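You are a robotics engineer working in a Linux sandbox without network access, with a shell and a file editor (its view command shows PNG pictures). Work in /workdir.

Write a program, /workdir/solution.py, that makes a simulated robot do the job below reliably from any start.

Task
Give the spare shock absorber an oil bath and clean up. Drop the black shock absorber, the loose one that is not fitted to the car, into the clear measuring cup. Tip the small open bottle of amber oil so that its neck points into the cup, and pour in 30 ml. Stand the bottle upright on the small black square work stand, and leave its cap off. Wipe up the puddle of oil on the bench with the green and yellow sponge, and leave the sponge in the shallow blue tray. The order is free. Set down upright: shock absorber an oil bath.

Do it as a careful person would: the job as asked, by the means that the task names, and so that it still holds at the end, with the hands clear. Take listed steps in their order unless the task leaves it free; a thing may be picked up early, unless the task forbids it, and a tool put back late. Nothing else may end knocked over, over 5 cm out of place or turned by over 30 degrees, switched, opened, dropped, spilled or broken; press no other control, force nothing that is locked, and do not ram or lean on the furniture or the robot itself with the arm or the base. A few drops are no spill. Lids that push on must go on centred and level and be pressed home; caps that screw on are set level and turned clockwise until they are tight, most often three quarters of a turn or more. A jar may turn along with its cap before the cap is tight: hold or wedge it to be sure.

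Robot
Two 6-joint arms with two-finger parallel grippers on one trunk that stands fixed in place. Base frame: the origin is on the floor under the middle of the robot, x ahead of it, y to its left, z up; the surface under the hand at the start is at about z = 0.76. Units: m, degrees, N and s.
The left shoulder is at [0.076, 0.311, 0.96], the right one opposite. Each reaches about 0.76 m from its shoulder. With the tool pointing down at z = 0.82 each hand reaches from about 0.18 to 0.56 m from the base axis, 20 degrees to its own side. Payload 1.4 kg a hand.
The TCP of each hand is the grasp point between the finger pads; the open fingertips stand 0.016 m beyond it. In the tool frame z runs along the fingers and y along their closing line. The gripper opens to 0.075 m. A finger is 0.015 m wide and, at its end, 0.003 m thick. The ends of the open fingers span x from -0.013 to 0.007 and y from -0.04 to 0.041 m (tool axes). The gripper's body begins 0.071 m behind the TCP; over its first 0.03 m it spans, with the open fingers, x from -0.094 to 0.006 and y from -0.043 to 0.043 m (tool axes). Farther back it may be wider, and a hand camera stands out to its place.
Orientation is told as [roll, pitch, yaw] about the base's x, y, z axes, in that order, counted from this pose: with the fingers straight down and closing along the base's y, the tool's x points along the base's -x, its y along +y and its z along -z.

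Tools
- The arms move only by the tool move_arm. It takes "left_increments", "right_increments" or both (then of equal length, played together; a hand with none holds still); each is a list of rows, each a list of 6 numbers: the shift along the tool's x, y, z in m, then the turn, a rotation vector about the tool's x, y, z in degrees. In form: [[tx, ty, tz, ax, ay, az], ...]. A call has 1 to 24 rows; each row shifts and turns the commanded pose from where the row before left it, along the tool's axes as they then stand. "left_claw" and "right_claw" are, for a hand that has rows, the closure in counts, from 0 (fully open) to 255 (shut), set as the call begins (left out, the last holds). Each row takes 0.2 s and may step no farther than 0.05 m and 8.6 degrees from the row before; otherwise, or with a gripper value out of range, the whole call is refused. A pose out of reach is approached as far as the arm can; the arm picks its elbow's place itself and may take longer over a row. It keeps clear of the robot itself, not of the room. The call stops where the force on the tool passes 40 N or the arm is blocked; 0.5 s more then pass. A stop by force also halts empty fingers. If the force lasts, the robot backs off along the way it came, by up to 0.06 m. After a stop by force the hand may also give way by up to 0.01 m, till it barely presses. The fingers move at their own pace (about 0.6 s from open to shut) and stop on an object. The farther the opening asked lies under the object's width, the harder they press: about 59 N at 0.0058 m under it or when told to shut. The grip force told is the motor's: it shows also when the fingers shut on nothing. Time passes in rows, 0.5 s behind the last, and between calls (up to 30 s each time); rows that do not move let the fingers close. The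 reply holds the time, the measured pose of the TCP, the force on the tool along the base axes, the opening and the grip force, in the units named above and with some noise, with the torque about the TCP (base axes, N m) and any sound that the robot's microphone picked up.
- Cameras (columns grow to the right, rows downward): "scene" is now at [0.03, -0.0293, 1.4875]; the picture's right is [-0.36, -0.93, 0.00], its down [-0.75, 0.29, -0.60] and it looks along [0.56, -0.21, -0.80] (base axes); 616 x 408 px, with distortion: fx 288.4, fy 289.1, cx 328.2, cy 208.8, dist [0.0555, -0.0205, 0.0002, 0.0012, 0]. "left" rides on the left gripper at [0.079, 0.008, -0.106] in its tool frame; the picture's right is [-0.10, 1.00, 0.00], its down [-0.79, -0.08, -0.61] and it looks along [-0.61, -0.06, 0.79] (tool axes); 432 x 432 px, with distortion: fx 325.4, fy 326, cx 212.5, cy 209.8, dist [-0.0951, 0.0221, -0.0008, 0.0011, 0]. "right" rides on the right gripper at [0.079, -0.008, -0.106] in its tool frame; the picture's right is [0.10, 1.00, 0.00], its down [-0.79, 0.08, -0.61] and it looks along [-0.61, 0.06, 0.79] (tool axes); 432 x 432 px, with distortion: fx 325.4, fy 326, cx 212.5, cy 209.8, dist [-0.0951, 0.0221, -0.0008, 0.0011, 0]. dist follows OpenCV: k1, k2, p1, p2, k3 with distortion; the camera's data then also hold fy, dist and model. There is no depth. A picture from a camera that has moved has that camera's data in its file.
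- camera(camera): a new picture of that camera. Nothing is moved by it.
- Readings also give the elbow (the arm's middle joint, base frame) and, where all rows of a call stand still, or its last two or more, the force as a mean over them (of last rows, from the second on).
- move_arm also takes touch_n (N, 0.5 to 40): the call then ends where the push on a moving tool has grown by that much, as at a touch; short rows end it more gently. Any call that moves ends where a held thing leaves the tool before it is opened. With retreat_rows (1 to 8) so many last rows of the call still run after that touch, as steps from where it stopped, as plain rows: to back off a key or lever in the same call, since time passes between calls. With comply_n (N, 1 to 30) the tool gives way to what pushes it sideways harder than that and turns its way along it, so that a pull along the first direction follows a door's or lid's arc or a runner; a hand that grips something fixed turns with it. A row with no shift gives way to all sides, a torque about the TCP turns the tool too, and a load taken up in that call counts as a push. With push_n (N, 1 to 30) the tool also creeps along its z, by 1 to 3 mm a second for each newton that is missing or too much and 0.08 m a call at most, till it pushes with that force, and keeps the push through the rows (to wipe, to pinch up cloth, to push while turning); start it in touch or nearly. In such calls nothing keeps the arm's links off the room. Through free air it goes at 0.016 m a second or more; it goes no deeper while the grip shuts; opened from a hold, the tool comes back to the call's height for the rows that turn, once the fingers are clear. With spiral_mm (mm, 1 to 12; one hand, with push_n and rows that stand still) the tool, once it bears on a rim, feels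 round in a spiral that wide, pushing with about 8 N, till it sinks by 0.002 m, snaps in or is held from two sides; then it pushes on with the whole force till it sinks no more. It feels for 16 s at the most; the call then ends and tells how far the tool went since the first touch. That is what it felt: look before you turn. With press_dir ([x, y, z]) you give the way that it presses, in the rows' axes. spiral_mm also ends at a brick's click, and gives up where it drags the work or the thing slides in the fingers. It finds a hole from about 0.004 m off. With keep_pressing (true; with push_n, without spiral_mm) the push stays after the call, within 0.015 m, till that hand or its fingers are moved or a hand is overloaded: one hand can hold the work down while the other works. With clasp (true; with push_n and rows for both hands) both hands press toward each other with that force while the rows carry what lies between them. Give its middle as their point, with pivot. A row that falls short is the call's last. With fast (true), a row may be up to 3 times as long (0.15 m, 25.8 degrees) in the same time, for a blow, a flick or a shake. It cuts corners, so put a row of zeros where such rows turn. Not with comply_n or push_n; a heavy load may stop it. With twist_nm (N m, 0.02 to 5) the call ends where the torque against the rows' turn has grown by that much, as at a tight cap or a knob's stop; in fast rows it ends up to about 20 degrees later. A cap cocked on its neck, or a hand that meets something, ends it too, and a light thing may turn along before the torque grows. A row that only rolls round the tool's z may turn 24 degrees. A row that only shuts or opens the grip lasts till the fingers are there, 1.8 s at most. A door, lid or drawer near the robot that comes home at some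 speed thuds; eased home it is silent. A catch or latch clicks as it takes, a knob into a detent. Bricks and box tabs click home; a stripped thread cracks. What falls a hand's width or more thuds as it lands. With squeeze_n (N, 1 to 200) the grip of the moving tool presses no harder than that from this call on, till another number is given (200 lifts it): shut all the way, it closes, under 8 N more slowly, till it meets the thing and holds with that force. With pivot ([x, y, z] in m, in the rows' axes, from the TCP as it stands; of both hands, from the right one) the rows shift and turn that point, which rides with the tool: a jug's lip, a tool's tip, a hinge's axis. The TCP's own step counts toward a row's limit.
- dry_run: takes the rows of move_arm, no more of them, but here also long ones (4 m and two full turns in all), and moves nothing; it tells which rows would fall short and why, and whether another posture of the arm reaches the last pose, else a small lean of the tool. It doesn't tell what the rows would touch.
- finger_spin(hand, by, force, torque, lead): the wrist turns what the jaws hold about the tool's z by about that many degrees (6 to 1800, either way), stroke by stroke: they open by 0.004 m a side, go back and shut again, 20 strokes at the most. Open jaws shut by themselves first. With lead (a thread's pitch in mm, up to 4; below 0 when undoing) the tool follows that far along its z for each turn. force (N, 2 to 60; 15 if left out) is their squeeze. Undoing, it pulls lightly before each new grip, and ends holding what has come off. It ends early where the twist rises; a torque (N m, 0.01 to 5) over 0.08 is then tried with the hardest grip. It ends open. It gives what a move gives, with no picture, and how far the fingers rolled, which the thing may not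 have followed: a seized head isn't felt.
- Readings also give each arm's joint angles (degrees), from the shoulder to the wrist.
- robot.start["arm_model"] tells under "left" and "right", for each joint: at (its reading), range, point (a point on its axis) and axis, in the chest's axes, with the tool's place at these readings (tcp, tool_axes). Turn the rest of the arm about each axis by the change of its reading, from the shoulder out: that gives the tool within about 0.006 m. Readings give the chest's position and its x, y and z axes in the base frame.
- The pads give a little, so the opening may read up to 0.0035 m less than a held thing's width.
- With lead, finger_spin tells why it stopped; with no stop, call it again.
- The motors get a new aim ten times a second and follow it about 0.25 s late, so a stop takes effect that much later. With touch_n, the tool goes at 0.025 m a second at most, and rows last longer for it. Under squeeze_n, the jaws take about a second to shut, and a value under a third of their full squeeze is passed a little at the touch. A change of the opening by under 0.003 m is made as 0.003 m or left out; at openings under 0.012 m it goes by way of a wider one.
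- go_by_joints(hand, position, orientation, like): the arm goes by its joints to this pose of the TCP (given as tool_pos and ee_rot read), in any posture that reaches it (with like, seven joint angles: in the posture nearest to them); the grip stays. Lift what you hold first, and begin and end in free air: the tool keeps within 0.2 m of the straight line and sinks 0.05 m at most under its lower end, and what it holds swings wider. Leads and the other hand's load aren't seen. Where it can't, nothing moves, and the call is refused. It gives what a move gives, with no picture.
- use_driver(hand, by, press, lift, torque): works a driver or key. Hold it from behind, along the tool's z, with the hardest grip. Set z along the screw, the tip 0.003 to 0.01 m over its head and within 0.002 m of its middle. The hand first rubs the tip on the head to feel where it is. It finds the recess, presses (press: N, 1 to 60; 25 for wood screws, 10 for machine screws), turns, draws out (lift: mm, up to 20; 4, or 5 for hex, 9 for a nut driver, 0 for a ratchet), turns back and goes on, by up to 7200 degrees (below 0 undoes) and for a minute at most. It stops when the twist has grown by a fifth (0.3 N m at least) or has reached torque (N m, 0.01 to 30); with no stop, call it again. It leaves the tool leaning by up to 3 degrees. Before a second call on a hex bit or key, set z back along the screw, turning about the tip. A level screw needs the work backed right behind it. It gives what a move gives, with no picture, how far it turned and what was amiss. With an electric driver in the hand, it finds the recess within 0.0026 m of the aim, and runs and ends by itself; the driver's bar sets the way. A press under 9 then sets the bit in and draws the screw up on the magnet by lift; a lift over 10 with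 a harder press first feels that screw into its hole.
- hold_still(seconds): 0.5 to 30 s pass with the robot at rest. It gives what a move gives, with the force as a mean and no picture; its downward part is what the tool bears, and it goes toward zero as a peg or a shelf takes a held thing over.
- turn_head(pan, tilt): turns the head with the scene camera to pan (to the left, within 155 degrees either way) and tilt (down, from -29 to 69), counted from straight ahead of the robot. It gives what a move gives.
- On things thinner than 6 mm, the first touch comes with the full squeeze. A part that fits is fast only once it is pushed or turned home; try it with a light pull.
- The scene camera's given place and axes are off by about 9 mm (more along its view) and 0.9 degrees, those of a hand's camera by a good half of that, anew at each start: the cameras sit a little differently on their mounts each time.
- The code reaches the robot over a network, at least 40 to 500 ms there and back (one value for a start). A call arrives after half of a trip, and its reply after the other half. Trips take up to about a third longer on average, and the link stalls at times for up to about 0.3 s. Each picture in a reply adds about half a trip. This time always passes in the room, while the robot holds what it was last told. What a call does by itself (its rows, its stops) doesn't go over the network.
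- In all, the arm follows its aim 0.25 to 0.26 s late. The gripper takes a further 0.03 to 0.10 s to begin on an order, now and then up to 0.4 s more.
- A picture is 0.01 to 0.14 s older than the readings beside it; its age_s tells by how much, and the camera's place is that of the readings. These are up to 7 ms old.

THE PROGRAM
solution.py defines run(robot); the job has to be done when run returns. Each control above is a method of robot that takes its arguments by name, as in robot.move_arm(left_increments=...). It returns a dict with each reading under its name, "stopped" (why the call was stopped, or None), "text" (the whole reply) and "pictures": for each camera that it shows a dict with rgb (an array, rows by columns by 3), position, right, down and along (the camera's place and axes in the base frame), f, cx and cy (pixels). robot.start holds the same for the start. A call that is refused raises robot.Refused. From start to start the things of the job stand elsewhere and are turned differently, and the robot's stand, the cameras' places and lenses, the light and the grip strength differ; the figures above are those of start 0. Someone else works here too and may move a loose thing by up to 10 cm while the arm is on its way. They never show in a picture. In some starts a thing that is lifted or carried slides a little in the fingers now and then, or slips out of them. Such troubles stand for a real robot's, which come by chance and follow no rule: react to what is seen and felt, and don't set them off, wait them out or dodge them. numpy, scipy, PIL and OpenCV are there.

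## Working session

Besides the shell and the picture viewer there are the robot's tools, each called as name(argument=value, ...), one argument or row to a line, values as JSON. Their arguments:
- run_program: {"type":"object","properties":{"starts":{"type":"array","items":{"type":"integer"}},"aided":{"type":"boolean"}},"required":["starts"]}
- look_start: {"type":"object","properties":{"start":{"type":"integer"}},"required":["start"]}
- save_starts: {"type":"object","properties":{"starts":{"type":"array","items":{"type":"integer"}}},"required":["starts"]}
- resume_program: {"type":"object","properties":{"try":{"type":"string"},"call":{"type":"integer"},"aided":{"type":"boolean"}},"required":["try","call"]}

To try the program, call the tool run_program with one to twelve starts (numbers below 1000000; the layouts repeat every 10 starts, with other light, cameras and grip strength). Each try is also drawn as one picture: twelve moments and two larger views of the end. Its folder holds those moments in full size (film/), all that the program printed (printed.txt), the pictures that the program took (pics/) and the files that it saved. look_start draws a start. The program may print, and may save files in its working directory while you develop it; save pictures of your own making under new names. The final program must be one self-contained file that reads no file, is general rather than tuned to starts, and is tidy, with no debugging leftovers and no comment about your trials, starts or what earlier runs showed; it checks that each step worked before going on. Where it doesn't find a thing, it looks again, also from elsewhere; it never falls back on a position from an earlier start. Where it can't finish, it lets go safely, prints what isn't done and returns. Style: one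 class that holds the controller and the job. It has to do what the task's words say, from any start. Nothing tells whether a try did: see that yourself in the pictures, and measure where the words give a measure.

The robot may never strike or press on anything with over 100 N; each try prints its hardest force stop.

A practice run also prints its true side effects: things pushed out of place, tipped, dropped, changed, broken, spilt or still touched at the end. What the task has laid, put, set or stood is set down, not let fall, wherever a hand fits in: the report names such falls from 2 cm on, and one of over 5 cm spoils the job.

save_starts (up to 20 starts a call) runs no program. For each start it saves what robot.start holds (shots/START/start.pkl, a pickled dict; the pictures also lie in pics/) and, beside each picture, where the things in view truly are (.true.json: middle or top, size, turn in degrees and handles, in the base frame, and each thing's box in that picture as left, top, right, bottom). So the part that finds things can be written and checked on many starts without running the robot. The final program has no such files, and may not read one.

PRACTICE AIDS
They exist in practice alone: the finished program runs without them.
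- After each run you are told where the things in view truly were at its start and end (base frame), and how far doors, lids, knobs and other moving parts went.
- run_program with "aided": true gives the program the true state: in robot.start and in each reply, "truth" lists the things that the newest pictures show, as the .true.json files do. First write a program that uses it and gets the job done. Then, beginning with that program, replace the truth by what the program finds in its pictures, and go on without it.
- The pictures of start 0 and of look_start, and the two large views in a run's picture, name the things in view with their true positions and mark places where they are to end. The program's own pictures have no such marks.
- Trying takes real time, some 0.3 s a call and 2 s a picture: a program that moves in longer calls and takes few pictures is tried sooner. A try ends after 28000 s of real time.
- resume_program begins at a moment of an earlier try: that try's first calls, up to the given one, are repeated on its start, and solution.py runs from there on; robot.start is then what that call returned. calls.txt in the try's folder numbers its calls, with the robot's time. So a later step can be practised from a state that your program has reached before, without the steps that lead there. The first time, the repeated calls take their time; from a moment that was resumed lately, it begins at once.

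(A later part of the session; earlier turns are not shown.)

```bash
cd /workdir && cat src/00_head.py src/05_models.py src/10_state.py
```

```text
"""Oil bath for a shock absorber: pour the oil, stand the bottle away, put the shock in, wipe up.

Poses are 4x4 matrices in the base frame, lengths are metres and angles degrees. One Kalman filter
holds the errors of the arms and cameras together with the poses of the things; it is fed by
fitting the things' outlines to edges in the pictures.
"""
import cv2
import numpy as np
from scipy import ndimage
from scipy.spatial.transform import Rotation

X, Y, Z = np.eye(3)
BENCH = 0.76
OPEN = 0.075
SIDES = ("left", "right")


def turn(vector):
    """Pose(s) turned by a rotation vector."""
    vector = np.asarray(vector, float)
    pose = np.tile(np.eye(4), vector.shape[:-1] + (1, 1))
    matrices = Rotation.from_rotvec(vector.reshape(-1, 3), degrees=True).as_matrix()
    pose[..., :3, :3] = matrices.reshape(vector.shape + (3,))
    return pose


def about(axis, angle):
    return turn(np.multiply.outer(angle, axis))


def shift(vector):
    vector = np.asarray(vector, float)
    pose = np.tile(np.eye(4), vector.shape[:-1] + (1, 1))
    pose[..., :3, 3] = vector
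    return pose


def along(axis, length):
    return shift(np.multiply.outer(length, axis))


def nudge(six):
    """Pose(s) from a shift and a rotation vector."""
    return shift(six[..., :3]) @ turn(six[..., 3:])


def place(pose):
    return pose[..., :3, 3]


def rotvec(pose):
    return Rotation.from_matrix(pose[..., :3, :3]).as_rotvec(degrees=True)


def heading(vector):
    return np.degrees(np.arctan2(vector[..., 1], vector[..., 0]))


def length(vector):
    return np.linalg.norm(vector, axis=-1)


def apply(pose, points):
    return points @ np.swapaxes(pose[..., :3, :3], -1, -2) + pose[..., None, :3, 3]


def hand(yaw, lean=0.0, side=0.0):
    """Tool attitude: fingers down, tipped forward by lean and sideways by side, facing yaw."""
    return about(Z, yaw) @ about(X, side) @ about(Y, 180.0 - np.asarray(lean))


def grid(*axes):
    """Every combination of the given values, one flat array for each argument."""
    return [a.ravel().astype(float) for a in np.meshgrid(*axes, indexing="ij")]


def rings(profile, count=32):
    """Points of a body of revolution about z, from (height, radius) pairs."""
    angle = np.linspace(0, 2 * np.pi, count, endpoint=False)
    return np.array([(r * np.cos(a), r * np.sin(a), z) for z, r in profile for a in angle])


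def pillow(wide, profile):
    """Points of the sponge between the fingers, where its ends bulge, from (height, inset) pairs."""
    across = np.sin(np.radians(np.linspace(-90, 90, 15)))
    return np.array([(end * (.048 - .003 * v ** 2 - .008 * v ** 18 - inset), v * (wide / 2 - inset), z)
                     for z, inset in profile for end in (-1, 1) for v in across])


def slab(long, wide, corner, profile):
    """Points of a box with rounded corners, from (height, inset) pairs."""
    angle = np.radians(np.linspace(0, 90, 5))
    return np.array([(i * (long / 2 - corner + (corner - inset) * np.cos(a)),
                      j * (wide / 2 - corner + (corner - inset) * np.sin(a)), z)
                     for z, inset in profile for i in (-1, 1) for j in (-1, 1) for a in angle])


def ramp(value, zero, one):
    return np.clip((value - zero) / (one - zero), 0, 1)


# The things, each in a frame that lies in the middle of its foot.
CUP_HEIGHT, CUP_RIM, CUP_FOOT = 0.060, 0.0285, 0.0205
CUP_FLOOR, CUP_BORE, CUP_FLARE = 0.003, 0.0203, 0.114
MOUTH = 0.108
STAND_TOP = 0.050
TRAY_RIM, TRAY_FLOOR = 0.020, 0.006
BOTTLE = rings([(0, .022), (.023, .022), (.046, .022), (.058, .022), (.069, .022), (.077, .0175),
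                (.085, .013), (.092, .0115), (.100, .0085), (MOUTH, .0085)], 10)
SHOCK_AXIS = along(Z, 0.008) @ about(Y, 90.0)

# Outlines: convex parts as (material, points, the span of heights whose outline can be trusted).
SHAPES = {
    "tray": [("blue", slab(.100, .075, .010, [(0, .002), (.003, 0), (.019, 0), (.020, .001)]), (-1, 1))],
    "sponge": [("green", slab(.090, .060, .008, [(.025, 0), (.030, 0), (.032, .002)]), (-1, 1)),
               ("sponge", slab(.090, .060, .008, [(0, .002), (.002, 0), (.030, 0)]), (-1, .022))],
    "stand": [("dark", slab(.100, .080, .008, [(.043, 0), (.048, 0), (.050, .002)]), (-1, 1)),
              ("dark", slab(.108, .086, .008, [(0, 0), (.006, 0)]), (-1, 1))],
    "shock": [("deep", apply(SHOCK_AXIS, rings([(-.022, .005), (-.018, .0078), (.018, .0078),
                                                (.022, .005)], 16)), (-1, 1)),
              ("deep", apply(SHOCK_AXIS, rings([(-.0305, .001), (-.028, .003), (.028, .003),
                                                (.0305, .001)], 12)), (-1, 1))],
    "bottle": [("amber", rings([(.0013, .0203), (.004, .0209), (.030, .0209)]), (-1, .014)),
               ("collar", rings([(.0893, .0112), (.0903, .0121), (.0913, .0112)]), (-1, 1))],
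    "cup": [("glass", rings([(0, CUP_FOOT), (CUP_HEIGHT, CUP_RIM)]), (-1, 1))],
}
SQUEEZED = [("green", pillow(.060, [(.025, 0), (.030, 0), (.032, .002)]), (-1, 1)),
            ("sponge", pillow(.064, [(0, .002), (.002, 0), (.030, 0)]), (-1, .022))]
FROM_ABOVE = {"bottle": [("shade", rings([(0, .021), (.002, .022), (.069, .022), (.092, .0115)]), (-1, .085))],
              "stand": [("dark", slab(.100, .080, .008, [(0, -.003), (.006, -.003), (.048, 0), (.050, .002)]), (-1, 1))]}
CLOUDS = {name: np.concatenate([part[1] for part in parts]) for name, parts in SHAPES.items()} | {"bottle": BOTTLE}
# What tells a thing from others of its outline: a material, and the points where it shows.
SIGNS = {"tray": ("blue", rings([(.004, .025)], 12)), "sponge": ("green", rings([(.032, .02)], 12)),
         "stand": ("dark", rings([(.050, .03)], 12)), "cup": ("haze", rings([(.045, .015)], 12)),
         "shock": ("spring", np.outer(np.linspace(-.012, .012, 8), X) + .010 * Z),
         "bottle": ("golden", rings([(.004, .012), (.004, .017)], 12))}
# Room taken on the bench: half length, half width, rounding around these, height.
FOOTPRINTS = {"tray": (.045, .033, .005, TRAY_RIM), "sponge": (.040, .025, .005, .032),
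              "stand": (.047, .037, .005, STAND_TOP), "shock": (.023, 0, .008, .016),
              "bottle": (0, 0, .022, MOUTH), "cup": (0, 0, CUP_RIM, CUP_HEIGHT)}
ROUND = ("bottle", "cup")
ARM = {"bottle": "left", "shock": "left", "sponge": "right"}
# Least and greatest opening of a good hold, opening on the way there, opening asked, squeeze in N.
GRIPS = {"bottle": (.034, .048, OPEN, 0, 25), "shock": (.006, .021, .040, 0, 20),
         "sponge": (.020, .050, OPEN, .040, 200)}

# The steps in their order: the things that each needs, and what is amiss while it is not done.
STEPS = {"wipe": (("sponge",), "the puddle is not wiped up"),
         "stow_sponge": (("sponge", "tray"), "the sponge is not in the tray"),
         "pour": (("bottle", "cup"), "the cup does not hold 30 ml of oil"),
         "stand_bottle": (("bottle", "stand"), "the bottle is not on the work stand"),
         "bathe_shock": (("shock", "cup"), "the shock absorber is not in the cup")}
TRIES = 6

DOSE = 30.0
READY, DEEPEST = 35.0, 108.0
# Millilitres for each degree past the brink of pouring: in one short tip, and when left to drain.
TIP_YIELD, DRAIN_YIELD = 1.2, 3.0
NEVER = 1000.0

# The gripper in the tool frame; a finger's y counts outward from its pad.
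FINGERTIP = np.array([(.005, 0, .016), (.005, .002, .016), (-.005, 0, .016), (.006, 0, 0), (.006, .0055, 0),
                      (-.020, 0, 0)])
FINGER_SHANK = np.array([(.006, .005, 0), (.006, .022, -.050), (.006, 0, -.050), (-.020, 0, 0),
                         (-.050, 0, -.035), (.006, 0, 0)])
FINGER_BALLS = np.array([(.004, .0015, .014, .002), (-.004, .0015, .014, .002), (.002, .004, -.005, .004),
                         (-.020, .004, -.005, .004), (0, .007, -.025, .007), (-.020, .007, -.025, .007),
                         (-.037, .007, -.027, .007), (-.004, .010, -.050, .011), (-.030, .010, -.050, .011),
                         (-.060, .010, -.050, .011), (-.084, .010, -.062, .011)])
BODY_BALLS = np.array([(x, y, -.086, .017) for x in (-.079, -.044, -.009) for y in (-.028, 0, .028)]
                      + [(-.044, 0, -.125, .035), (-.044, 0, -.166, .040), (.079, 0, -.113, .024),
                         (.040, 0, -.113, .008)])

# Joints: azimuth, shoulder, elbow, wrist pitch, wrist yaw, roll.
UPPER_ARM, FOREARM, WRIST_LINK, SHOULDER_OFFSET = 0.264, 0.2522, 0.074, 0.020
TRUNK_FRONT, TRUNK_TOP = 0.17, 0.93
WRIST = np.array([-0.044, 0.0, -0.1664])
JOINT_LOW = np.array([-120, -88, 8, -74, -88, -118])
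JOINT_HIGH = np.array([120, 118, 161, 101, 88, 118])
FRICTION = np.array([0.2, 0.7, 0.4, 0.25, 0.28, 0.33])
SAG = np.array([0.0, 0.05, -0.25, 0.15, 0.0, 0.0])
BOTTLE_SAG = np.array([0.0, -0.3, -0.2, -0.2, 0.0, 0.0])
DRIFT = np.array([0.15, 0.2, 0.2, 0.3, 0.3, 0.3])


class OilBath:
    def __init__(self, robot):
        self.robot = robot
        self.reading = start = robot.start
        chest = np.array(start["chest position"])
        self.shoulder, self.mount = {}, {}
        for side in SIDES:
            points = np.array(start["arm_model"][side]["point"]) @ np.array(start["chest axes"]) + chest
            self.shoulder[side] = np.r_[points[0, :2], points[1, 2]]
            self.mount[side] = np.linalg.inv(self.read_pose(side)) @ self.told_pose(start["pictures"][side])
        self.command = {side: self.read_pose(side) for side in SIDES}
        self.posture = {side: self.joints(side) for side in SIDES}

        spreads = {("mount", "scene"): [.005, .005, .008, .6, .6, .6]}
        for side in SIDES:
            spreads["joints", side] = [.5, .6, .6, 2, 2, 2]
            spreads["drift", side] = DRIFT
            spreads["mount", side] = [.003, .003, .005, .4, .4, .4]
        spreads.update({name: np.zeros(6) for name in SHAPES})
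        self.slot = {key: slice(6 * i, 6 * i + 6) for i, key in enumerate(spreads)}
        self.cov = np.diag(np.concatenate(list(spreads.values())) ** 2)
        self.state = np.zeros(len(self.cov))
        self.anchor = {}
        self.holder = {}
        self.support = {}
        self.origin = {}
        self.misses = {}
        self.white = {}
        self.shots = {}
        self.done = set()
        self.poured = 0.0
        self.puddle = None

    # ---------------------------------------------------------------- kinematics

    def forward(self, side, q):
        azimuth, shoulder, elbow, pitch, yaw, roll = np.moveaxis(q, -1, 0)
        slopes = np.radians(np.stack([shoulder, shoulder + elbow, shoulder + elbow + pitch], -1))
        links = np.array([UPPER_ARM, FOREARM, WRIST_LINK])
        wrist = np.stack([SHOULDER_OFFSET + np.sin(slopes) @ links, 0 * azimuth, np.cos(slopes) @ links], -1)
        return (shift(self.shoulder[side]) @ about(Z, azimuth) @ shift(wrist)
                @ about(Y, shoulder + elbow + pitch) @ about(X, -yaw) @ about(Z, roll) @ shift(-WRIST))

    def inverse(self, side, pose):
        """Joint angles for a pose; a pose out of reach gives a straight elbow."""
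        wrist = place(pose @ shift(WRIST)) - self.shoulder[side]
        azimuth = heading(wrist)
        local = about(Z, -azimuth) @ pose
        pitch = np.arctan2(local[..., 0, 2], local[..., 2, 2]) % (2 * np.pi)
        yaw = np.arcsin(np.clip(local[..., 1, 2], -1, 1))
        roll = heading((about(X, np.degrees(yaw)) @ about(Y, -np.degrees(pitch)) @ local)[..., :3, 0])
        out = length(wrist[..., :2]) - SHOULDER_OFFSET - WRIST_LINK * np.sin(pitch)
        up = wrist[..., 2] - WRIST_LINK * np.cos(pitch)
        elbow = np.arccos(np.clip((out ** 2 + up ** 2 - UPPER_ARM ** 2 - FOREARM ** 2)
                                  / (2 * UPPER_ARM * FOREARM), -1, 1))
        shoulder = np.arctan2(out, up) - np.arctan2(FOREARM * np.sin(elbow), UPPER_ARM + FOREARM * np.cos(elbow))
        return np.stack([azimuth, *np.degrees([shoulder, elbow, pitch - shoulder - elbow, yaw]), roll], -1)

    def slack(self, side, pose):
        """How far the joints stay from their limits at a pose; below zero it is out of reach."""
        q = self.inverse(side, pose)
        return np.minimum(q - JOINT_LOW, JOINT_HIGH - q).min(-1)

    def read_pose(self, side):
        roll, pitch, yaw = self.reading[side + "_ee_rot"]
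        return shift(self.reading[side + "_tool_pos"]) @ about(Z, yaw) @ about(Y, pitch) @ hand(0, 0, roll)

    def joints(self, side):
        return self.inverse(side, self.read_pose(side))

    def opening(self, side):
        return self.reading[side + "_opening"]

    # ---------------------------------------------------------------- estimate

    def offsets(self, side, state=None):
        state = self.state if state is None else state
        return state[..., self.slot["joints", side]] + state[..., self.slot["drift", side]]

    def tool(self, side, state=None):
        return self.forward(side, self.joints(side) + self.offsets(side, state))

    def pose(self, name, state=None):
        """Where a thing is; the name of an arm stands for its tool."""
        if name in SIDES:
            return self.tool(name, state)
        if name not in self.anchor:
            raise RuntimeError(f"the {name} has not been found")
        state = self.state if state is None else state
        pose = self.anchor[name] @ nudge(state[..., self.slot[name]])
        return self.tool(self.holder[name], state) @ pose if name in self.holder else pose

    def grasp_of(self, name):
        """The tool's pose in the frame of the thing that it holds."""
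        return np.linalg.inv(self.pose(name)) @ self.tool(self.holder[name])

    def loosened(self, name, spread):
        """The covariance with all that was known of one thing replaced by this spread."""
        cov, slot = self.cov.copy(), self.slot[name]
        cov[slot], cov[:, slot] = 0, 0
        cov[slot, slot] = np.diag(np.square(spread))
        return cov

    def spread(self, name, size=1.0):
        """How far a thing may have got from where it is believed to be."""
        if name in self.holder:
            return size * np.array([.015, .003, .015, 3, 15, 0 if name in ROUND else 5])
        if self.support.get(name) == "tray":
            return size * np.array([.03, .03, .01, 15, 15, 15])
        return size * np.array([.03, .03, 0, 0, 0, 0 if name in ROUND else 15])

    def assume(self, name, pose, on=None, size=1.0):
        """Start afresh with a thing at this pose: on the bench, on another thing or on an arm."""
        self.holder.pop(name, None)
        self.support.pop(name, None)
        if on in SIDES:
            self.holder[name] = on
            pose = np.linalg.inv(self.tool(on)) @ pose
        elif on:
            self.support[name] = on
        self.anchor[name] = pose
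        self.misses[name] = 0
        self.state[self.slot[name]] = 0
        self.cov = self.loosened(name, self.spread(name, size))

    def age(self, side):
        """The part of an arm's error that goes with its posture fades as the arm moves on."""
        q, slot = self.joints(side), self.slot["drift", side]
        kept = np.exp(-length(q - self.posture[side]) / 60 - 0.02)
        self.posture[side] = q
        self.state[slot] *= kept
        self.cov[slot] *= kept
        self.cov[:, slot] *= kept
        self.cov[slot, slot] += np.diag((1 - kept ** 2) * DRIFT ** 2)

    def correct(self, shot, name, edges, state, cov):
        """Robust iterated Kalman update by edges: new state, covariance and how surprising it was."""
        points, pixels, normals, weights, scale = edges
        steps = np.vstack([np.zeros(len(state)), 1e-5 * np.eye(len(state))])
        depth = length(place(self.pose(name, state)) - place(self.camera(shot, state)))
        shared = 0.25 + (0.0004 * shot["f"] / depth) ** 2
        for _ in range(2):
            misses = ((self.pixels(shot, name, points, state + steps) - pixels) * normals).sum(-1)
            slope = (misses[1:] - misses[0]).T / 1e-5
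            trust = weights / (1 + (misses[0] / scale) ** 2) + 1e-4
            noise = np.diag(0.5 * max(1, len(points) / 25) / trust) + shared * (1 + normals @ normals.T)
            expected = slope @ cov @ slope.T
            gain = np.linalg.solve(expected + noise, slope @ cov).T
            news = slope @ (state - self.state) - misses[0]
            state = self.state + gain @ news
        pull = np.linalg.solve(expected + noise, news)
        cov = cov - gain @ slope @ cov
        return state, (cov + cov.T) / 2, pull @ expected @ pull
```

```bash
cd /workdir && cat src/20_vision.py src/30_motion.py
```

```text
    # ---------------------------------------------------------------- vision

    @staticmethod
    def told_pose(picture):
        pose = shift(picture["position"])
        pose[:3, :3] = Rotation.from_matrix(np.c_[picture["right"], picture["down"], picture["along"]]).as_matrix()
        return pose

    def camera(self, shot, state=None):
        state = self.state if state is None else state
        name = shot["camera"]
        pose = self.tool(name, state) @ self.mount[name] if name in SIDES else self.told_pose(shot)
        return pose @ nudge(state[..., self.slot["mount", name]])

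    @staticmethod
    def lens(shot, points):
        """Pixels of points given in the camera's frame."""
        depth = np.maximum(points[..., 2], 0.01)
        x, y = np.clip(points[..., 0] / depth, -1.5, 1.5), np.clip(points[..., 1] / depth, -1.5, 1.5)
        k1, k2, p1, p2, k3 = shot["dist"]
        r = x * x + y * y
        gain = 1 + r * (k1 + r * (k2 + r * k3))
        return np.stack([shot["cx"] + shot["f"] * (x * gain + 2 * p1 * x * y + p2 * (r + 2 * x * x)),
                         shot["cy"] + shot["fy"] * (y * gain + 2 * p2 * x * y + p1 * (r + 2 * y * y))], -1)

    def pixels(self, shot, name, points, state=None):
        """Pixels of points given in a thing's frame, or in the base frame if there is no name."""
        frame = np.linalg.inv(self.camera(shot, state))
        return self.lens(shot, apply(frame @ self.pose(name, state) if name else frame, points))

    @staticmethod
    def sample(image, pixels, blank=np.nan):
        flat = np.asarray(pixels, np.float32).reshape(-1, pixels.shape[-2], 2)
        values = cv2.remap(image, flat, None, cv2.INTER_LINEAR, borderValue=(blank,) * 3)
        return values.reshape(pixels.shape[:-1] + image.shape[2:])

    @staticmethod
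    def fill(mask, pixels):
        cv2.fillConvexPoly(mask, cv2.convexHull(np.round(pixels).astype(np.int32)), 1)

    def fingers(self, side, points):
        return [(points + Y * self.opening(side) / 2) * (1, sign, 1) for sign in (-1, 1)]

    def shoot(self, camera):
        """A new picture, its colours scaled so that the bench is white."""
        shot = dict(self.robot.camera(camera=camera)["pictures"][camera], camera=camera, materials={})
        rgb = shot["rgb"].astype(np.float32)
        hidden = np.zeros(rgb.shape[:2], np.uint8)
        if camera in SIDES:
            self.age(camera)
            for finger in self.fingers(camera, np.r_[FINGERTIP, FINGER_SHANK, [(0, .03, -.075), (-.09, 0, -.075)]]):
                self.fill(hidden, self.pixels(shot, camera, finger))
            hidden[int(self.pixels(shot, camera, np.array([[.006, 0, -.057]]))[0, 1]):] = 1
        shot["gripper"] = cv2.dilate(hidden, np.ones((9, 9), np.uint8))
        bench = np.stack(grid(np.arange(.36, .75, .008), np.arange(-.4, .45, .008), [BENCH]), -1)
        colours = self.sample(np.where(shot["gripper"][..., None], 0, rgb), self.pixels(shot, None, bench), 0)
        low, high = colours.min(1), colours.max(1)
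        colours = colours[(low > 70) & (low > 0.68 * high) & (high < 253)]
        if len(colours) > 40:
            self.white[camera] = np.median(colours[colours[:, 1] > 0.7 * np.percentile(colours[:, 1], 85)], 0)
        shot["colour"] = rgb / self.white.get(camera, np.percentile(rgb, 90, (0, 1))).astype(np.float32)
        self.shots[camera] = shot
        return shot

    def material(self, shot, name):
        """An image that steps up by one from the surroundings into a material."""
        if name not in shot["materials"]:
            red, green, blue = np.moveaxis(cv2.GaussianBlur(shot["colour"], (0, 0), 0.7) + 0.02, -1, 0)
            light, warm, cool = (red + green + blue) / 3, red / green, blue / green
            scourer = ramp(warm, .95, .83) * ramp(cool, 1.0, .92)
            foam = ramp(cool, .75, .55) * ramp(warm, 1.45, 1.30)
            tinted = ramp(np.maximum(abs(warm - 1), abs(cool - 1)), .12, .3)
            image = {
                "green": lambda: scourer,
                "sponge": lambda: np.maximum(scourer, foam),
                "blue": lambda: ramp(blue / red, 1.2, 1.7),
                "collar": lambda: ramp(light / ndimage.grey_closing(light, 13), .85, .6) * ramp(blue / red, .72, .9),
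                "dark": lambda: ramp(light, .70, .40) * (1 - tinted),
                "deep": lambda: np.maximum(ramp(light, .68, .40), tinted * ramp(warm, 1.1, 1.25)),
                "spring": lambda: ramp(warm, 1.08, 1.2) * ramp(cool, .88, 1.0) * ramp(light, .7, .5),
                "golden": lambda: ramp(blue / red, .94, .82) * ramp(warm, .97, 1.02) * ramp(warm, 1.65, 1.45),
                "haze": lambda: ramp(light, .42, .52) * ramp(light, 1.02, .9) * (1 - tinted),
                "shade": lambda: np.where(ndimage.maximum_filter((light < .28) | (blue < .42 * red), 3),
                                          np.nan, -np.log(light) / .22),
                "bath": lambda: ramp(blue / red, .92, .80) * ramp(light, .2, .3),
                "black": lambda: ramp(red, .36, .26) * ramp(blue / red, .4, .6),
                "bench": lambda: ramp(light, .42, .52) * (1 - tinted),
                "amber": lambda: ramp(blue / red, .88, .70) * ramp(warm, 1.65, 1.45)
                * ramp(warm - 1, 0.01, 0.02 + 0.45 * abs(1 - cool)) ** 3,
                "oil": lambda: ramp(cool, .93, .84) * ramp(warm, 1.10, 1.06) * ramp(warm, .88, .94)
                * ramp(cool, .50, .60) * ramp(light, .35, .5),
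                "glass": lambda: np.where(ndimage.maximum_filter((light < .42) | (tinted > .3), 3),
                                          np.nan, -np.log(light) / .18),
            }[name]()
            shot["materials"][name] = image.astype(np.float32)
        return shot["materials"][name]

    def parts(self, shot, name):
        if name == "sponge" and name in self.holder:
            return SQUEEZED
        if self.support.get(name) == "tray":
            return SHAPES[name][:1]
        if name not in SIDES:
            eye = place(np.linalg.inv(self.pose(name)) @ self.camera(shot))
            return FROM_ABOVE[name] if name in FROM_ABOVE and eye[2] > 0.62 * length(eye) else SHAPES[name]
        return ([("dark", tip, (.001, 1)) for tip in self.fingers(name, FINGERTIP)]
                + [("dark", shank, (-.035, -.004)) for shank in self.fingers(name, FINGER_SHANK)])

    def outline(self, shot, name, state=None, parts=None):
        """Samples of a thing's outline for each part: material, points, pixels, outward normals.

        Also returns the share of the outline that the camera can see.
        """
        frame = np.linalg.inv(self.camera(shot, state)) @ self.pose(name, state)
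        hulls, found, total = [], [], 0
        for material, points, span in parts or self.parts(shot, name):
            pixels = self.lens(shot, apply(frame, points))
            order = cv2.convexHull(pixels.astype(np.float32), returnPoints=False).ravel()
            order = np.r_[order, order[0]]
            sides = np.diff(pixels[order], axis=0)
            normals = sides[:, ::-1] * (1, -1) / (length(sides)[:, None] + 1e-9)
            hulls.append((material, span, points[order], pixels[order], normals))
        for material, (low, high), corners, polygon, normals in hulls:
            run = np.r_[0, np.cumsum(length(np.diff(polygon, axis=0)))]
            at = np.arange(0.5, run[-1], max(2.0, run[-1] / 70))
            points = np.stack([np.interp(at, run, c) for c in corners.T], -1)
            pixels, outward = self.lens(shot, apply(frame, points)), normals[np.searchsorted(run, at) - 1]
            keep = (points[:, 2] > low) & (points[:, 2] < high)
            for other in hulls:
                if other[0] == material and other[3] is not polygon:
                    keep &= (((pixels + 2 * outward)[:, None] - other[3][:-1]) * other[4]).sum(-1).max(1) > 0
            total += keep.sum()
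            keep &= ((pixels > 4) & (pixels < np.array(shot["rgb"].shape[1::-1]) - 5)).all(1)
            keep[keep] = shot["hidden"][tuple(pixels[keep].astype(int).T[::-1])] == 0
            if keep.any():
                found.append((material, points[keep], pixels[keep], outward[keep]))
        return found, sum(len(part[1]) for part in found) / max(total, 1)

    def hide(self, shot, name, covers):
        """Mark what the gripper and the covering things hide from view."""
        shot["hidden"] = shot["gripper"] * (name not in SIDES)
        for other in covers:
            if (apply(np.linalg.inv(self.camera(shot)) @ self.pose(other), CLOUDS[other])[:, 2] > 0.03).all():
                self.fill(shot["hidden"], self.pixels(shot, other, CLOUDS[other]))

    def masked(self, shot, material):
        return np.where(shot["hidden"], np.float32(np.nan), self.material(shot, material))

    @staticmethod
    def balance(normals):
        """Weights that give each direction of an outline the same say."""
        weights = 1 / (2 + (np.maximum(normals @ normals.T, 0) ** 8).sum(1))
        return weights / weights.sum()

    def slide(self, shot, outline, reach):
        """The shift in the picture, within reach, that lays an outline best on its material."""
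        _, pixels, normals = map(np.concatenate, list(zip(*outline))[1:])
        gap = 1.2 + 0.025 * np.ptp(pixels, axis=0).max()
        weights = self.balance(normals)
        shifts = np.stack(grid(*[np.linspace(-reach, reach, 2 * int(reach / max(1, gap / 2)) + 1)] * 2), -1)
        scores = []
        for material, _, pixels, normals in outline:
            outer = inner = self.masked(shot, material)
            if material in ("collar", "deep") and shot["camera"] in SIDES:
                inner = ndimage.maximum_filter(np.nan_to_num(outer), int(gap) * 2 - 1)
            moved = pixels + shifts[:, None]
            inside = self.sample(inner, moved - gap * normals)
            outside = np.maximum(self.sample(outer, moved + gap * normals), self.sample(outer, moved + 2.5 * gap * normals))
            scores.append(np.nan_to_num(np.clip(inside - outside, -0.3, 1)))
        score = np.concatenate(scores, 1) @ weights
        best = np.argmax(score - 0.03 * length(shifts) / reach)
        return shifts[best], score[best]

    def edges(self, shot, outline, reach):
        """The edge across each sample of an outline: points, pixels, normals, weights, scale."""
        offsets = np.arange(-reach - 2, reach + 2.1, 0.5)
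        rows = []
        for material, points, pixels, normals in outline:
            line = pixels[:, None] + offsets[:, None] * normals[:, None]
            level = self.sample(self.masked(shot, material), line)
            step = np.nan_to_num(np.clip(np.fmax(level[:, :-8], level[:, 2:-6]) - level[:, 8:], 0, 1))
            colour = ndimage.gaussian_filter1d(self.sample(shot["colour"], line, 0), 1.6, axis=1, order=1)
            score = step * length(colour)[:, 4:-4]
            best = (score * np.exp(-(offsets[4:-4] / (1.5 * reach)) ** 2)).argmax(1)
            near = np.abs(np.arange(score.shape[1]) - best[:, None]) <= 2
            peak = (score * near) ** 2 + 1e-12 * near
            across = peak @ offsets[4:-4] / peak.sum(1)
            rows.append((points, pixels + across[:, None] * normals, normals, step[np.arange(len(best)), best]))
        return (*map(np.concatenate, zip(*rows)), reach / 2)

    def see(self, shot, name, stray=0.025, least=0.4):
        """Fit a thing near its believed place and update the estimate; tells whether it was found."""
        def distance(thing):
            return length(place(self.pose(thing) @ along(Z, FOOTPRINTS[thing][3])) - place(self.camera(shot)))

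        self.hide(shot, name, [] if name in SIDES or name in self.holder else
                  [other for other in self.anchor if other != "cup" and distance(other) < distance(name)])
        outline, visible = self.outline(shot, name)
        if visible < 0.3:
            return False
        loose = self.cov if name in SIDES else self.loosened(name, self.spread(name))
        steps = np.vstack([np.zeros(len(self.state)), 1e-5 * np.eye(len(self.state))])
        middle = self.pixels(shot, name, outline[0][1].mean(0)[None], self.state + steps)[:, 0]
        slope = (middle[1:] - middle[0]).T / 1e-5
        depth = length(place(self.pose(name)) - place(self.camera(shot)))
        reach = 0 if stray is None else 3 * np.sqrt(np.diag(slope @ self.cov @ slope.T).max()) + stray * shot["f"] / depth
        offset, _ = self.slide(shot, outline, np.clip(reach, 3, 30 if name in self.holder else 90))
        points, pixels, normals = map(np.concatenate, list(zip(*outline))[1:])
        edges = (points, pixels + offset, normals, np.full(len(points), 0.1), 100.0)
        state = self.correct(shot, name, edges, self.state, loose)[0]
        for reach in (3, 2, 2) if shot["camera"] == "scene" else (7, 5, 3, 2):
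            outline, visible = self.outline(shot, name, state)
            if visible < 0.3:
                return False
            edges = self.edges(shot, outline, reach)
            state, cov, surprise = self.correct(shot, name, edges, state, loose)
        points, pixels, normals, weights, _ = edges
        misses = ((self.pixels(shot, name, points, state) - pixels) * normals).sum(-1)
        quality = self.balance(normals) @ (weights * (np.abs(misses) < 1.2 + 0.0008 * shot["f"] / depth))
        self.note("see", shot, name, state, edges, quality, surprise)
        if quality < least or surprise > 25:
            return False
        unmoved = self.correct(shot, name, edges, state, self.cov)
        self.note("unmoved", unmoved[2])
        self.state, self.cov = unmoved[:2] if unmoved[2] < 14 else (state, cov)
        return True

    def search(self, shot, name, within):
        """Look for a thing in a picture taken from above: within reach of its last place, if it had one."""
        material, points, _ = FROM_ABOVE.get(name, SHAPES[name])[0]
        sign, marks = SIGNS[name]
        self.hide(shot, name, self.holder)
        xs, ys = np.arange(.28, .84, .004), np.arange(-.50, .50, .004)
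        spots = np.stack(grid(xs, ys, [BENCH]), -1).reshape(len(xs), len(ys), 3)
        view = self.sample(self.masked(shot, material), self.pixels(shot, None, spots + Z * points[:, 2].mean()))
        view = np.clip(np.nan_to_num(view), 0, 1.5)
        blur = np.ptp(points[:, 1]) / 3 / .004
        blob = ndimage.gaussian_filter(view, blur) - ndimage.gaussian_filter(view, 2.5 * blur)
        near = name not in self.anchor or length((spots - self.spot(name))[..., :2]) < within
        peaks = np.argwhere((blob == ndimage.maximum_filter(blob, 5)) & (blob > 0.03) & near)
        peaks = peaks[np.argsort(-blob[tuple(peaks.T)])[:80 if name in ROUND else 14]]
        before = dict(self.anchor), dict(self.support), self.state.copy(), self.cov
        guesses = []
        for spot in spots[tuple(peaks.T)]:
            for yaw in [0.0] if name in ROUND else np.arange(0.0, 180, 12):
                self.assume(name, shift(spot) @ about(Z, yaw))
                outline, visible = self.outline(shot, name)
                if visible < 0.6:
                    continue
                corner = self.pixels(shot, None, spot + np.array([0 * X, 0.01 * X, 0.01 * Y]))
                scale = (corner[1:] - corner[0]).T / 0.01
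                offset, score = self.slide(shot, outline, length(scale[:, 1]) * (0.028 if name in ROUND else 0.014))
                shown = np.sort(np.nan_to_num(self.sample(self.masked(shot, sign), self.pixels(shot, name, marks) + offset)))
                guesses.append((score * np.sqrt(shown[len(shown) * 2 // 3:].mean()),
                                shift(np.r_[np.linalg.solve(scale, offset), 0]) @ self.anchor[name]))
        if guesses:
            score, pose = max(guesses, key=lambda guess: guess[0])
            self.note("search", name, sorted(((round(float(g[0]), 2), place(g[1])[:2]) for g in guesses), key=lambda g: -g[0]))
            self.assume(name, pose)
            if score > 0.4 and self.see(shot, name, stray=None):
                return True
        self.anchor, self.support, self.state, self.cov = before
        return False

    # ---------------------------------------------------------------- motion

    def load(self, side):
        return next((name for name, holder in self.holder.items() if holder == side), None)

    def send(self, side, poses, **options):
        """Play poses in the robot's own reckoning, one row each."""
        for first in range(0, len(poses), 24):
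            part = poses[first:first + 24]
            steps = np.linalg.inv(np.r_[[self.command[side]], part[:-1]]) @ part
            rows = np.c_[place(steps), rotvec(steps)].tolist()
            self.reading = self.robot.move_arm(**{side + "_increments": rows}, **options)
            self.command[side] = part[-1]
            self.note("sent", side, part)
            stopped, name = self.reading["stopped"], self.load(side)
            if stopped:
                self.command[side] = self.read_pose(side)
            if name and (self.opening(side) < GRIPS[name][0] or "left the tool" in (stopped or "")):
                self.set_free(name)
                raise RuntimeError(f"the {name} slipped from the fingers")
            if stopped:
                raise RuntimeError(f"the {side} arm was stopped: {stopped}")

    def grip(self, side, opening, squeeze=200):
        claw = int(np.clip(255 * (1 - opening / OPEN), 0, 255))
        self.send(side, self.command[side][None], squeeze_n=squeeze, **{side + "_claw": claw})

    def drive(self, side, postures, rest=1):
        """Play true joint angles, one row each, leading each joint by what its friction holds back."""
        q = self.joints(side)
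        sag = SAG + (self.load(side) == "bottle") * BOTTLE_SAG
        lead = np.clip(self.inverse(side, self.command[side]) - q, sag - 3 * FRICTION, sag + 3 * FRICTION)
        rows = []
        for aim in postures - self.offsets(side):
            step, q = aim - q, aim
            lead = np.where(step > 0, np.maximum(lead, np.minimum(lead + 5 * step, sag + FRICTION)),
                            np.minimum(lead, np.maximum(lead + 5 * step, sag - FRICTION)))
            rows.append(np.clip(q + lead, JOINT_LOW - (0, 0, 6, 0, 0, 0), JOINT_HIGH))
        poses = [self.command[side]]
        for pose in self.forward(side, np.array(rows + rows[-1:] * rest)):
            step = np.linalg.inv(poses[-1]) @ pose
            poses.extend(self.line(poses[-1], pose, 1 + int(max(length(place(step)) / .049, length(rotvec(step)) / 8.5))))
        self.send(side, np.array(poses[1:]))

    @staticmethod
    def line(start, goal, count=12):
        share = np.arange(1, count + 1)[:, None] / count
        return (shift(share * (place(goal) - place(start))) @ start
                @ turn(share * rotvec(np.linalg.inv(start) @ goal)))

    def follow(self, side, path, pace=1.0):
        """Move through a dense run of poses, starting and ending gently."""
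        path = np.r_[[self.tool(side)], path]
        postures = np.clip(self.inverse(side, path), JOINT_LOW - (0, 0, 4, 0, 0, 0), JOINT_HIGH)
        steps = np.linalg.inv(path[:-1]) @ path[1:]
        rows = np.max([length(place(steps)) / .036, length(rotvec(steps)) / 6.3,
                       np.abs(np.diff(postures, axis=0)).max(1) / 9], axis=0) / pace
        run = np.r_[0, np.cumsum(rows + 1e-6)]
        clock = np.linspace(0, 1, int(run[-1]) + 3)[1:]
        at = run[-1] * (clock - 0.25 * np.sin(2 * np.pi * clock) / (2 * np.pi))
        self.drive(side, np.stack([np.interp(at, run, joint) for joint in postures.T], -1))
        if length(place(self.tool(side)) - place(path[-1])) > 0.03:
            raise RuntimeError(f"the {side} arm was held back")

    def move(self, side, goal, pace=0.5):
        self.follow(side, self.line(self.tool(side), goal), pace)

    def settle(self, side, goal, within=0.002):
        for _ in range(3):
            if length(place(self.tool(side)) - place(goal)) < within:
                break
            self.drive(side, self.inverse(side, goal)[None])

    def travel(self, side, goal):
        """Go to a pose in free air, over whatever stands on the way."""
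        start, name = self.tool(side), self.load(side)
        if name == "bottle":
            path = np.r_[[start], self.line(start, goal, 30)]
        else:
            path = self.forward(side, np.linspace(self.inverse(side, start), self.inverse(side, goal), 31))
        balls = self.balls(self.opening(side), name)
        lowest = (apply(path, balls[:, :3])[..., 2] - balls[:, 3]).min(1) - BENCH
        need = 0.02 - np.minimum(self.room(path, balls, beside=0.02), lowest - 0.02)
        apart = length(place(path)[:, None, :2] - place(path)[None, :, :2])
        raised = self.eased(side, along(Z, np.maximum((need - apart).max(1), 0)) @ path)
        self.follow(side, np.r_[self.line(start, raised[0], 3), raised[1:], self.line(raised[-1], goal, 3)],
                    0.7 if name == "bottle" else 1.0)

    def eased(self, side, poses):
        """The poses, with the fingers tipped outward as far as it takes to bring them within reach."""
        outward = about(Z, heading(place(poses) - self.shoulder[side]))[..., :3, 1]
        tips = np.multiply.outer(np.arange(0, -31, -1.5), outward)
        options = shift(place(poses)) @ turn(tips) @ shift(-place(poses)) @ poses
        reached = self.inverse(side, options)[..., 2] > JOINT_LOW[2] + 8
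        return np.take_along_axis(options, reached.argmax(0)[None, ..., None, None], 0)[0]

    def park(self, side):
        goal = shift([0.25, 0.5 if side == "left" else -0.5, 1.03]) @ hand(0)
        if self.load(side) == "bottle":
            goal = shift([0.48, 0.48, 0.83]) @ about(Z, 15.0) @ self.grasp_of("bottle")
        if length(place(self.tool(side)) - place(goal)) > 0.04:
            self.travel(side, goal)

    def rise(self, side, height):
        self.move(side, self.eased(side, along(Z, height) @ self.tool(side)))
```

```bash
cd /workdir && cat src/40_plan.py src/45_dose.py
```

```text
    # ---------------------------------------------------------------- planning

    def balls(self, opening, name=None):
        """The gripper and what it holds, as balls (x, y, z, radius) in the tool frame."""
        finger = FINGER_BALLS + (0, opening / 2, 0, 0)
        balls = np.r_[finger, finger * (1, -1, 1, 1), BODY_BALLS]
        if name:
            points = apply(np.linalg.inv(self.grasp_of(name)), CLOUDS[name][::1 if name == "bottle" else 4])
            balls = np.r_[balls, np.c_[points, np.zeros(len(points))]]
        return balls

    def room(self, poses, balls, skip=(), beside=0.008, hollow=None):
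        """How far the balls could sink at each pose before they came near a thing on the bench."""
        centres = apply(poses, balls[:, :3])
        room = centres[..., 2] - balls[:, 3] - TRUNK_TOP + 3 * np.maximum(centres[..., 0] - balls[:, 3] - TRUNK_FRONT, 0)
        for name, (long, wide, rounding, height) in FOOTPRINTS.items():
            if name in self.anchor and name not in skip and name not in self.holder:
                local = apply(np.linalg.inv(self.pose(name)), centres)
                aside = length(np.maximum(np.abs(local[..., :2]) - (long, wide), 0)) - rounding
                aside = (np.abs(aside) if name == hollow else aside) - balls[:, 3] - beside
                room = np.minimum(room, local[..., 2] - balls[:, 3] - height + 3 * np.maximum(aside, 0))
        return room.min(-1)

    def strain(self, side, poses, balls=None, skip=()):
        """The cost of poses for being near the joints' limits or near other things."""
        slack = self.slack(side, poses)
        cost = 10 * ramp(slack, 15, 0) ** 2 + NEVER * (slack < 0)
        if balls is not None:
            room = self.room(poses, balls, skip)
            cost = cost + 15 * ramp(room, 0.035, 0) ** 2 + NEVER * (room < 0)
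        return cost

    @staticmethod
    def cheapest(cost, purpose):
        if not np.min(cost) < NEVER:
            raise RuntimeError(f"there is no free way to {purpose}")
        return np.unravel_index(np.argmin(cost), np.shape(cost))

    def spot(self, name):
        return place(self.pose(name))

    def viewpoint(self, side, target, distance, swing=0.0):
        """A pose that points the fingers at a target from a distance, as steeply as reach allows."""
        yaw, lean = grid(np.arange(-20, 21, 10), np.arange(5, 60, 5))
        poses = (shift(target) @ hand(heading(target - self.shoulder[side]) + swing + yaw, lean)
                 @ along(Z, -distance))
        cost = self.strain(side, poses, self.balls(OPEN, self.load(side))) + 0.1 * lean + 0.1 * np.abs(yaw)
        return poses[self.cheapest(cost, "look at the bench")]

    def vantage(self, side, name, goal):
        """A pose near a goal from which the hand's camera sees a thing past what the hand holds."""
        shot, load = self.shots[side], self.load(side)
        self.hide(shot, None, [load])
        x, y, z, back = grid(*[np.arange(-.08, .09, .04)] * 2, [.05, .08], [0, 20] if load == "bottle" else [0, 20, 40])
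        poses = shift(np.c_[x, y, z]) @ goal @ about(Y, back)
        pixels = self.lens(shot, apply(np.linalg.inv(poses @ self.mount[side]) @ self.pose(name), CLOUDS[name]))
        cost = (self.strain(side, poses, self.balls(self.opening(side), load)) + 50 * length(np.c_[x, y, z])
                + 40 * self.sample(shot["hidden"].astype(np.float32), pixels, 1).mean(-1) + 0.1 * back)
        return poses[self.cheapest(cost, f"look at the {name}")]

    def plan_bottle(self):
        """Tool poses in the bottle's frame: two to look from, then the grasp."""
        bottle = self.pose("bottle")
        yaw, lean, rise = grid(np.arange(-100, 61, 5), [60, 63], [0.03, 0.055])
        grasps = along(Z, 0.055 + 0.001 * (lean - 60)) @ hand(0, lean)
        backs = [shift(share * (np.outer(rise, Z) - 0.065 * X)) for share in (1, 0.45, 0)]
        ways = about(Z, yaw)[:, None] @ np.stack([back @ grasps for back in backs], 1)
        ways = np.linalg.inv(bottle) @ shift(place(bottle)) @ ways
        cost = (self.strain("left", bottle @ ways, self.balls(OPEN), ["bottle"]).max(1)
                + self.stand_options(grasps[:, None])[1].min(1) + (lean - 60) + 60 * rise
                + 0.03 * np.abs(yaw - heading(place(bottle) - self.shoulder["left"])))
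        return ways[self.cheapest(cost, "take the bottle")]

    def stand_options(self, grasp):
        """Tool poses that stand the held bottle on the work stand, and their costs."""
        stand = self.spot("stand")
        yaw, short = grid(np.arange(-50, 51, 10), [0, 0.007, 0.014])
        facing = about(Z, heading(stand - self.shoulder["left"]))
        poses = shift(stand + Z * STAND_TOP) @ facing @ along(X, -short) @ about(Z, yaw) @ grasp
        cost = sum(self.strain("left", pose, self.balls(OPEN), ["stand", "bottle"])
                   for pose in (poses, along(Z, 0.03) @ poses, poses @ along(Z, -0.06)))
        return poses, cost + 0.03 * np.abs(yaw) + 300 * short

    def pouring(self, azimuth, spin, tilts):
        """Tool poses that tip the held bottle toward an azimuth, its mouth low over the cup."""
        poses = (shift(self.spot("cup") + Z * CUP_HEIGHT) @ about(Z, azimuth) @ along(X, -0.006)
                 @ about(Y, tilts) @ about(Z, -spin) @ along(Z, -MOUTH) @ self.grasp_of("bottle"))
        balls = self.balls(self.opening("left"), "bottle")
        lowest = (apply(poses, balls[:, :3])[..., 2] - balls[:, 3]).min(-1) - BENCH
        lift = np.maximum(0.009 - self.room(poses, balls), 0.03 + 0.05 * ramp(tilts, 55, READY) - lowest)
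        return along(Z, lift) @ poses, lift

    def plan_pour(self):
        """Which way to tip the bottle, and from where the right hand's camera watches the cup."""
        cup = self.spot("cup")
        azimuth, spin = grid(np.arange(-180, 180, 15), np.arange(-60, 61, 15))
        poses, lift = self.pouring(azimuth[:, None], spin[:, None], np.array([READY, 55, 70, 85, 100, DEEPEST]))
        pour_cost = self.strain("left", poses).max(1) + 400 * lift[:, 2:].mean(1)
        pours = np.argsort(pour_cost)[:16]
        pourer = self.balls(self.opening("left"), "bottle")
        centres = apply(poses[pours], pourer[:, :3])

        bearing, distance, slope = grid(np.arange(10, 131, 10), [.26, .30, .34, .38], [16, 22])
        sights = shift(cup + Z * 0.02) @ about(Z, bearing) @ about(Y, slope)
        watches = (shift(place(sights @ along(X, -distance))) @ hand(bearing, 68 - slope)
                   @ shift(-place(self.mount["right"])))
        rays = np.stack(grid(np.arange(-.16, .07, .02), [-.02, 0, .02], [0], [.004]), -1)
        behind = apply(shift(cup) @ about(Z, bearing), np.stack(grid(np.arange(.03, .17, .02), [-.035, 0, .035], [0]), -1))
        overview = self.shots["scene"]
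        tinted = self.sample(self.material(overview, "bath"), self.pixels(overview, None, behind), 0).mean(-1)
        watch_cost = (self.strain("right", watches, self.balls(OPEN)) + 30 * distance + 0.15 * slope + 25 * tinted
                      + 8 * ramp(self.room(sights, rays[rays[:, 0] > 0], ["cup", "shock"]), 0, -.02)
                      + 30 * ramp(self.room(sights, rays[rays[:, 0] < 0], ["cup"]), .02, 0))
        views = np.argsort(watch_cost)[:60]

        def gap(mine, radii, theirs):
            apart = length(theirs[:, None, :, :, None] - mine[None, :, None, None])
            return (apart - pourer[:, 3, None] - radii).min((2, 3, 4))

        watcher = np.r_[self.balls(OPEN)[[0, 11]], BODY_BALLS[[0, 2, 6, 8, 9, 10, 11]]]
        spacing = gap(apply(watches[views], watcher[:, :3]), watcher[:, 3], centres)
        sight = gap(apply(sights[views], rays[1::3, :3]), 0.0, centres[:, 2:])
        cost = (pour_cost[pours, None] + watch_cost[views] + 30 * ramp(sight, .03, .01)
                + 25 * ramp(spacing, .11, .06) + NEVER * (spacing < .06))
        i, j = self.cheapest(cost, "pour")
        self.note("pour plan", azimuth[pours[i]], spin[pours[i]], lift[pours[i]], bearing[views[j]], distance[views[j]], slope[views[j]], spacing[i, j], sight[i, j], cost[i, j])
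        return azimuth[pours[i]], spin[pours[i]], watches[views[j]]

    def from_above(self, name, grasps, cost):
        """The cheapest of these grasps, after two poses to look from on the way along the fingers."""
        side, pose = ARM[name], self.pose(name)
        ways = self.eased(side, pose @ grasps[:, None] @ along(Z, [-0.11, -0.05, 0]))
        ways[:, 2] = pose @ grasps
        cost = cost + self.strain(side, ways, self.balls(GRIPS[name][2]), [name]).max(1)
        return np.linalg.inv(pose) @ ways[self.cheapest(cost, f"take the {name}")]

    def plan_shock(self):
        """The shock is taken near its far end, so that tipping the hand forward hangs it upright."""
        lean, side = grid(np.arange(-25, 36, 5), np.arange(-20, 21, 10))
        lowest = 0.006 * np.abs(np.sin(np.radians(lean))) + 0.012 * np.abs(np.sin(np.radians(side)))
        grasps = shift(np.outer(0.002 + lowest, Z) + 0.016 * X) @ hand(0, lean, side) @ along(Z, -0.016)
        cost = self.bath_options(grasps[:, None])[1].min(1) + 0.4 * np.abs(side) + 0.1 * np.abs(lean)
        return self.from_above("shock", np.r_[grasps, about(Z, 180.0) @ grasps], np.r_[cost, cost])

    def bath_options(self, grasp):
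        """Tool poses that hang the held shock low in the cup, and their costs."""
        azimuth, tilt = grid(np.arange(-120, 121, 15), [5, 12, 20, 28, 36])
        poses = (shift(self.spot("cup")) @ about(Z, azimuth) @ along(X, -0.02 * np.sin(np.radians(tilt)))
                 @ about(Y, tilt - 90) @ shift([0.0305, 0, -0.008]) @ grasp)
        balls = self.balls(GRIPS["shock"][2] - 0.012)
        lift = np.maximum(0.006 - self.room(poses, balls, ["shock"], 0.004, hollow="cup"), 0.008)
        poses = along(Z, lift) @ poses
        lowest = (apply(poses, balls[:, :3])[..., 2] - balls[:, 3]).min(-1) - BENCH
        cost = self.strain("left", poses) + self.strain("left", along(Z, 0.06) @ poses)
        return poses, cost + 500 * lift + 0.15 * np.abs(tilt - 12) + 20 * ramp(lowest, 0.04, 0.015) + NEVER * (lowest < 0.012)

    def plan_sponge(self):
        lean, side = grid(np.arange(-10, 41, 10), np.arange(-15, 16, 5))
        grasps = along(Z, 0.016) @ hand(0, lean, side) @ along(Z, -0.014)
        target = self.spot("sponge") if self.puddle is None else self.puddle.mean(0)
        wipes = shift(target) @ about(Z, np.arange(-90, 136, 15)) @ along(Y, [[-0.04], [0.04]])
        cost = (self.tray_options(grasps[:, None, None])[1].min(1) + 0.5 * np.abs(side) + 0.15 * np.abs(lean - 15)
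                + np.sort(self.strain("right", wipes @ grasps[:, None, None]).max(1))[:, 2])
        return self.from_above("sponge", np.r_[grasps, about(Z, 180.0) @ grasps], np.r_[cost, cost])

    def tray_options(self, grasp):
        """Runs of tool poses that put the held sponge into the tray, and their costs.

        It hovers with one corner low, dips that corner in, slides it up to the walls and lies down.
        """
        flip, sign, roll, pitch = (a[:, None] for a in grid([0, 180], [-1, 1], [0, 5, 10, 15], [0, 5, 10]))
        poses = (self.pose("tray") @ about(Z, flip) @ along(Z, TRAY_FLOOR + np.array([.022, .005, .005, .002]))
                 @ along(X, np.array([.008, .008, -.003, -.005]) - .045)
                 @ along(Y, sign * (np.array([.005, .005, -.003, -.003]) - .030))
                 @ about(Y, -np.maximum(pitch, [13, 13, 13, 0])) @ about(X, sign * np.maximum(roll, [14, 14, 14, 0]))
                 @ along(X, .045) @ along(Y, sign * .030) @ grasp)
        cost = self.strain("right", poses[..., ::3, :, :], self.balls(OPEN), ["tray", "sponge"]).max(-1)
        return poses, cost + (0.7 * roll + pitch).ravel()

    def plan_stroke(self, puddle):
        """Tool poses along a stroke of the held sponge across the puddle."""
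        yaw, half, offset = grid(np.arange(-180, 180, 15), [0.04, 0.028, 0.016], [-0.6, 0, 0.6])
        local = apply(about(Z, -yaw), puddle)
        middle, extent = (local.max(1) + local.min(1)) / 2, np.ptp(local, axis=1)
        across = half[:, None] * (offset[:, None] + np.linspace(-1, 1, 5))
        poses = (about(Z, yaw) @ shift(middle))[:, None] @ along(Y, across) @ self.grasp_of("sponge")
        missed = np.maximum(extent[:, 0] - 0.07, 0) + np.maximum(extent[:, 1] / 2 - 0.02 - half * (1 - np.abs(offset)), 0)
        cost = (self.strain("right", poses, self.balls(self.opening("right"), "sponge")).max(1)
                + 300 * missed - 100 * half + 2 * np.abs(offset)
                + 0.01 * np.abs(self.inverse("right", poses[:, 2])[:, 5]))
        return poses[self.cheapest(cost, "wipe")]

    # ---------------------------------------------------------------- dosing

    def oil_in_cup(self, shot):
        """Millilitres in the cup, from the height of the amber column."""
        def column(depth):
            profile = [(CUP_FLOOR, CUP_BORE), (CUP_FLOOR + depth, CUP_BORE + CUP_FLARE * depth)]
            return self.outline(shot, "cup", parts=[("bath", rings(profile), (-1, 1))])[0]

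        self.hide(shot, "cup", [])
        depths = np.arange(0.0005, 0.045, 0.002)
        fits = [self.slide(shot, column(depth), 5) for depth in depths]
        best = int(np.argmax([score for _, score in fits]))
        if fits[best][1] < 0.35:
            return 0.0
        offset, depth = fits[best][0], depths[best]
        for reach in (3, 2, 2):
            _, points, pixels, normals = column(depth)[0]
            _, edges, _, weights, _ = self.edges(shot, [("bath", points, pixels + offset, normals)], reach)
            raised = points + 0.001 * Z * (points[:, 2:] - CUP_FLOOR) / depth
            slope = np.c_[normals, ((self.pixels(shot, "cup", raised) - pixels) * normals).sum(1)]
            misses = ((edges - pixels - offset) * normals).sum(1)
            trust = np.sqrt(weights / (1 + (2 * misses / reach) ** 2))
            change = np.linalg.lstsq(slope * trust[:, None], misses * trust, rcond=1e-3)[0]
            offset, depth = offset + change[:2], max(depth + 0.001 * change[2], 0.0002)
        self.note("level", depth, offset, fits[best][1], np.average(misses, weights=trust + 1e-9))
        top = CUP_BORE + CUP_FLARE * depth
        return 1e6 * np.pi * depth * (CUP_BORE ** 2 + CUP_BORE * top + top ** 2) / 3

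    def tilt(self):
        return np.degrees(np.arccos(self.pose("bottle")[2, 2]))

    def tip(self, aim, *tilts):
        """Take the bottle's mouth over the cup through these tilts at a brisk, even pace."""
        rows = [self.tilt()]
        for tilt in tilts:
            rows.extend(np.linspace(rows[-1], tilt, 2 + int(abs(tilt - rows[-1]) / 7))[1:])
        self.drive("left", self.inverse("left", self.pouring(*aim, np.array(rows[1:]))[0]), rest=0)

    def gauge(self):
        """Measure the oil in the cup anew and tell how much has been added."""
        shot = self.shoot("right")
        found = self.see(shot, "cup", stray=0.005, least=0.3)
        before, measured = self.poured, self.oil_in_cup(shot)
        if measured < before - 3 or not (found or measured):
            raise RuntimeError("the cup cannot be read")
        self.poured = measured
        return measured - before

    def dose(self, aim):
        """Pour in short tips. Each ends by itself and is sized by what the one before gave."""
        brink, gained = 56.0, 0.0
        self.gauge()
        for _ in range(40):
            missing = DOSE - self.poured
            if missing < 0.7:
                return
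            past = max(0.75 * missing / TIP_YIELD, 1.5)
            peak = brink + (past if gained > 0.5 else min(past, 4))
            dwell = int(np.clip((peak - DEEPEST) / 2, 0, 10)) if brink > DEEPEST - 8 else 0
            peak = min(peak, DEEPEST)
            self.look("left")
            self.tip(aim, peak, *[peak] * (1 + dwell), min(brink, DEEPEST) - 10)
            gained = self.gauge()
            self.note("pulse", brink, peak, dwell, gained, self.poured)
            brink = max(brink, peak - gained / TIP_YIELD) + gained / DRAIN_YIELD if gained > 0.5 else max(brink + 1.5, peak)
        raise RuntimeError("no more oil comes")
```

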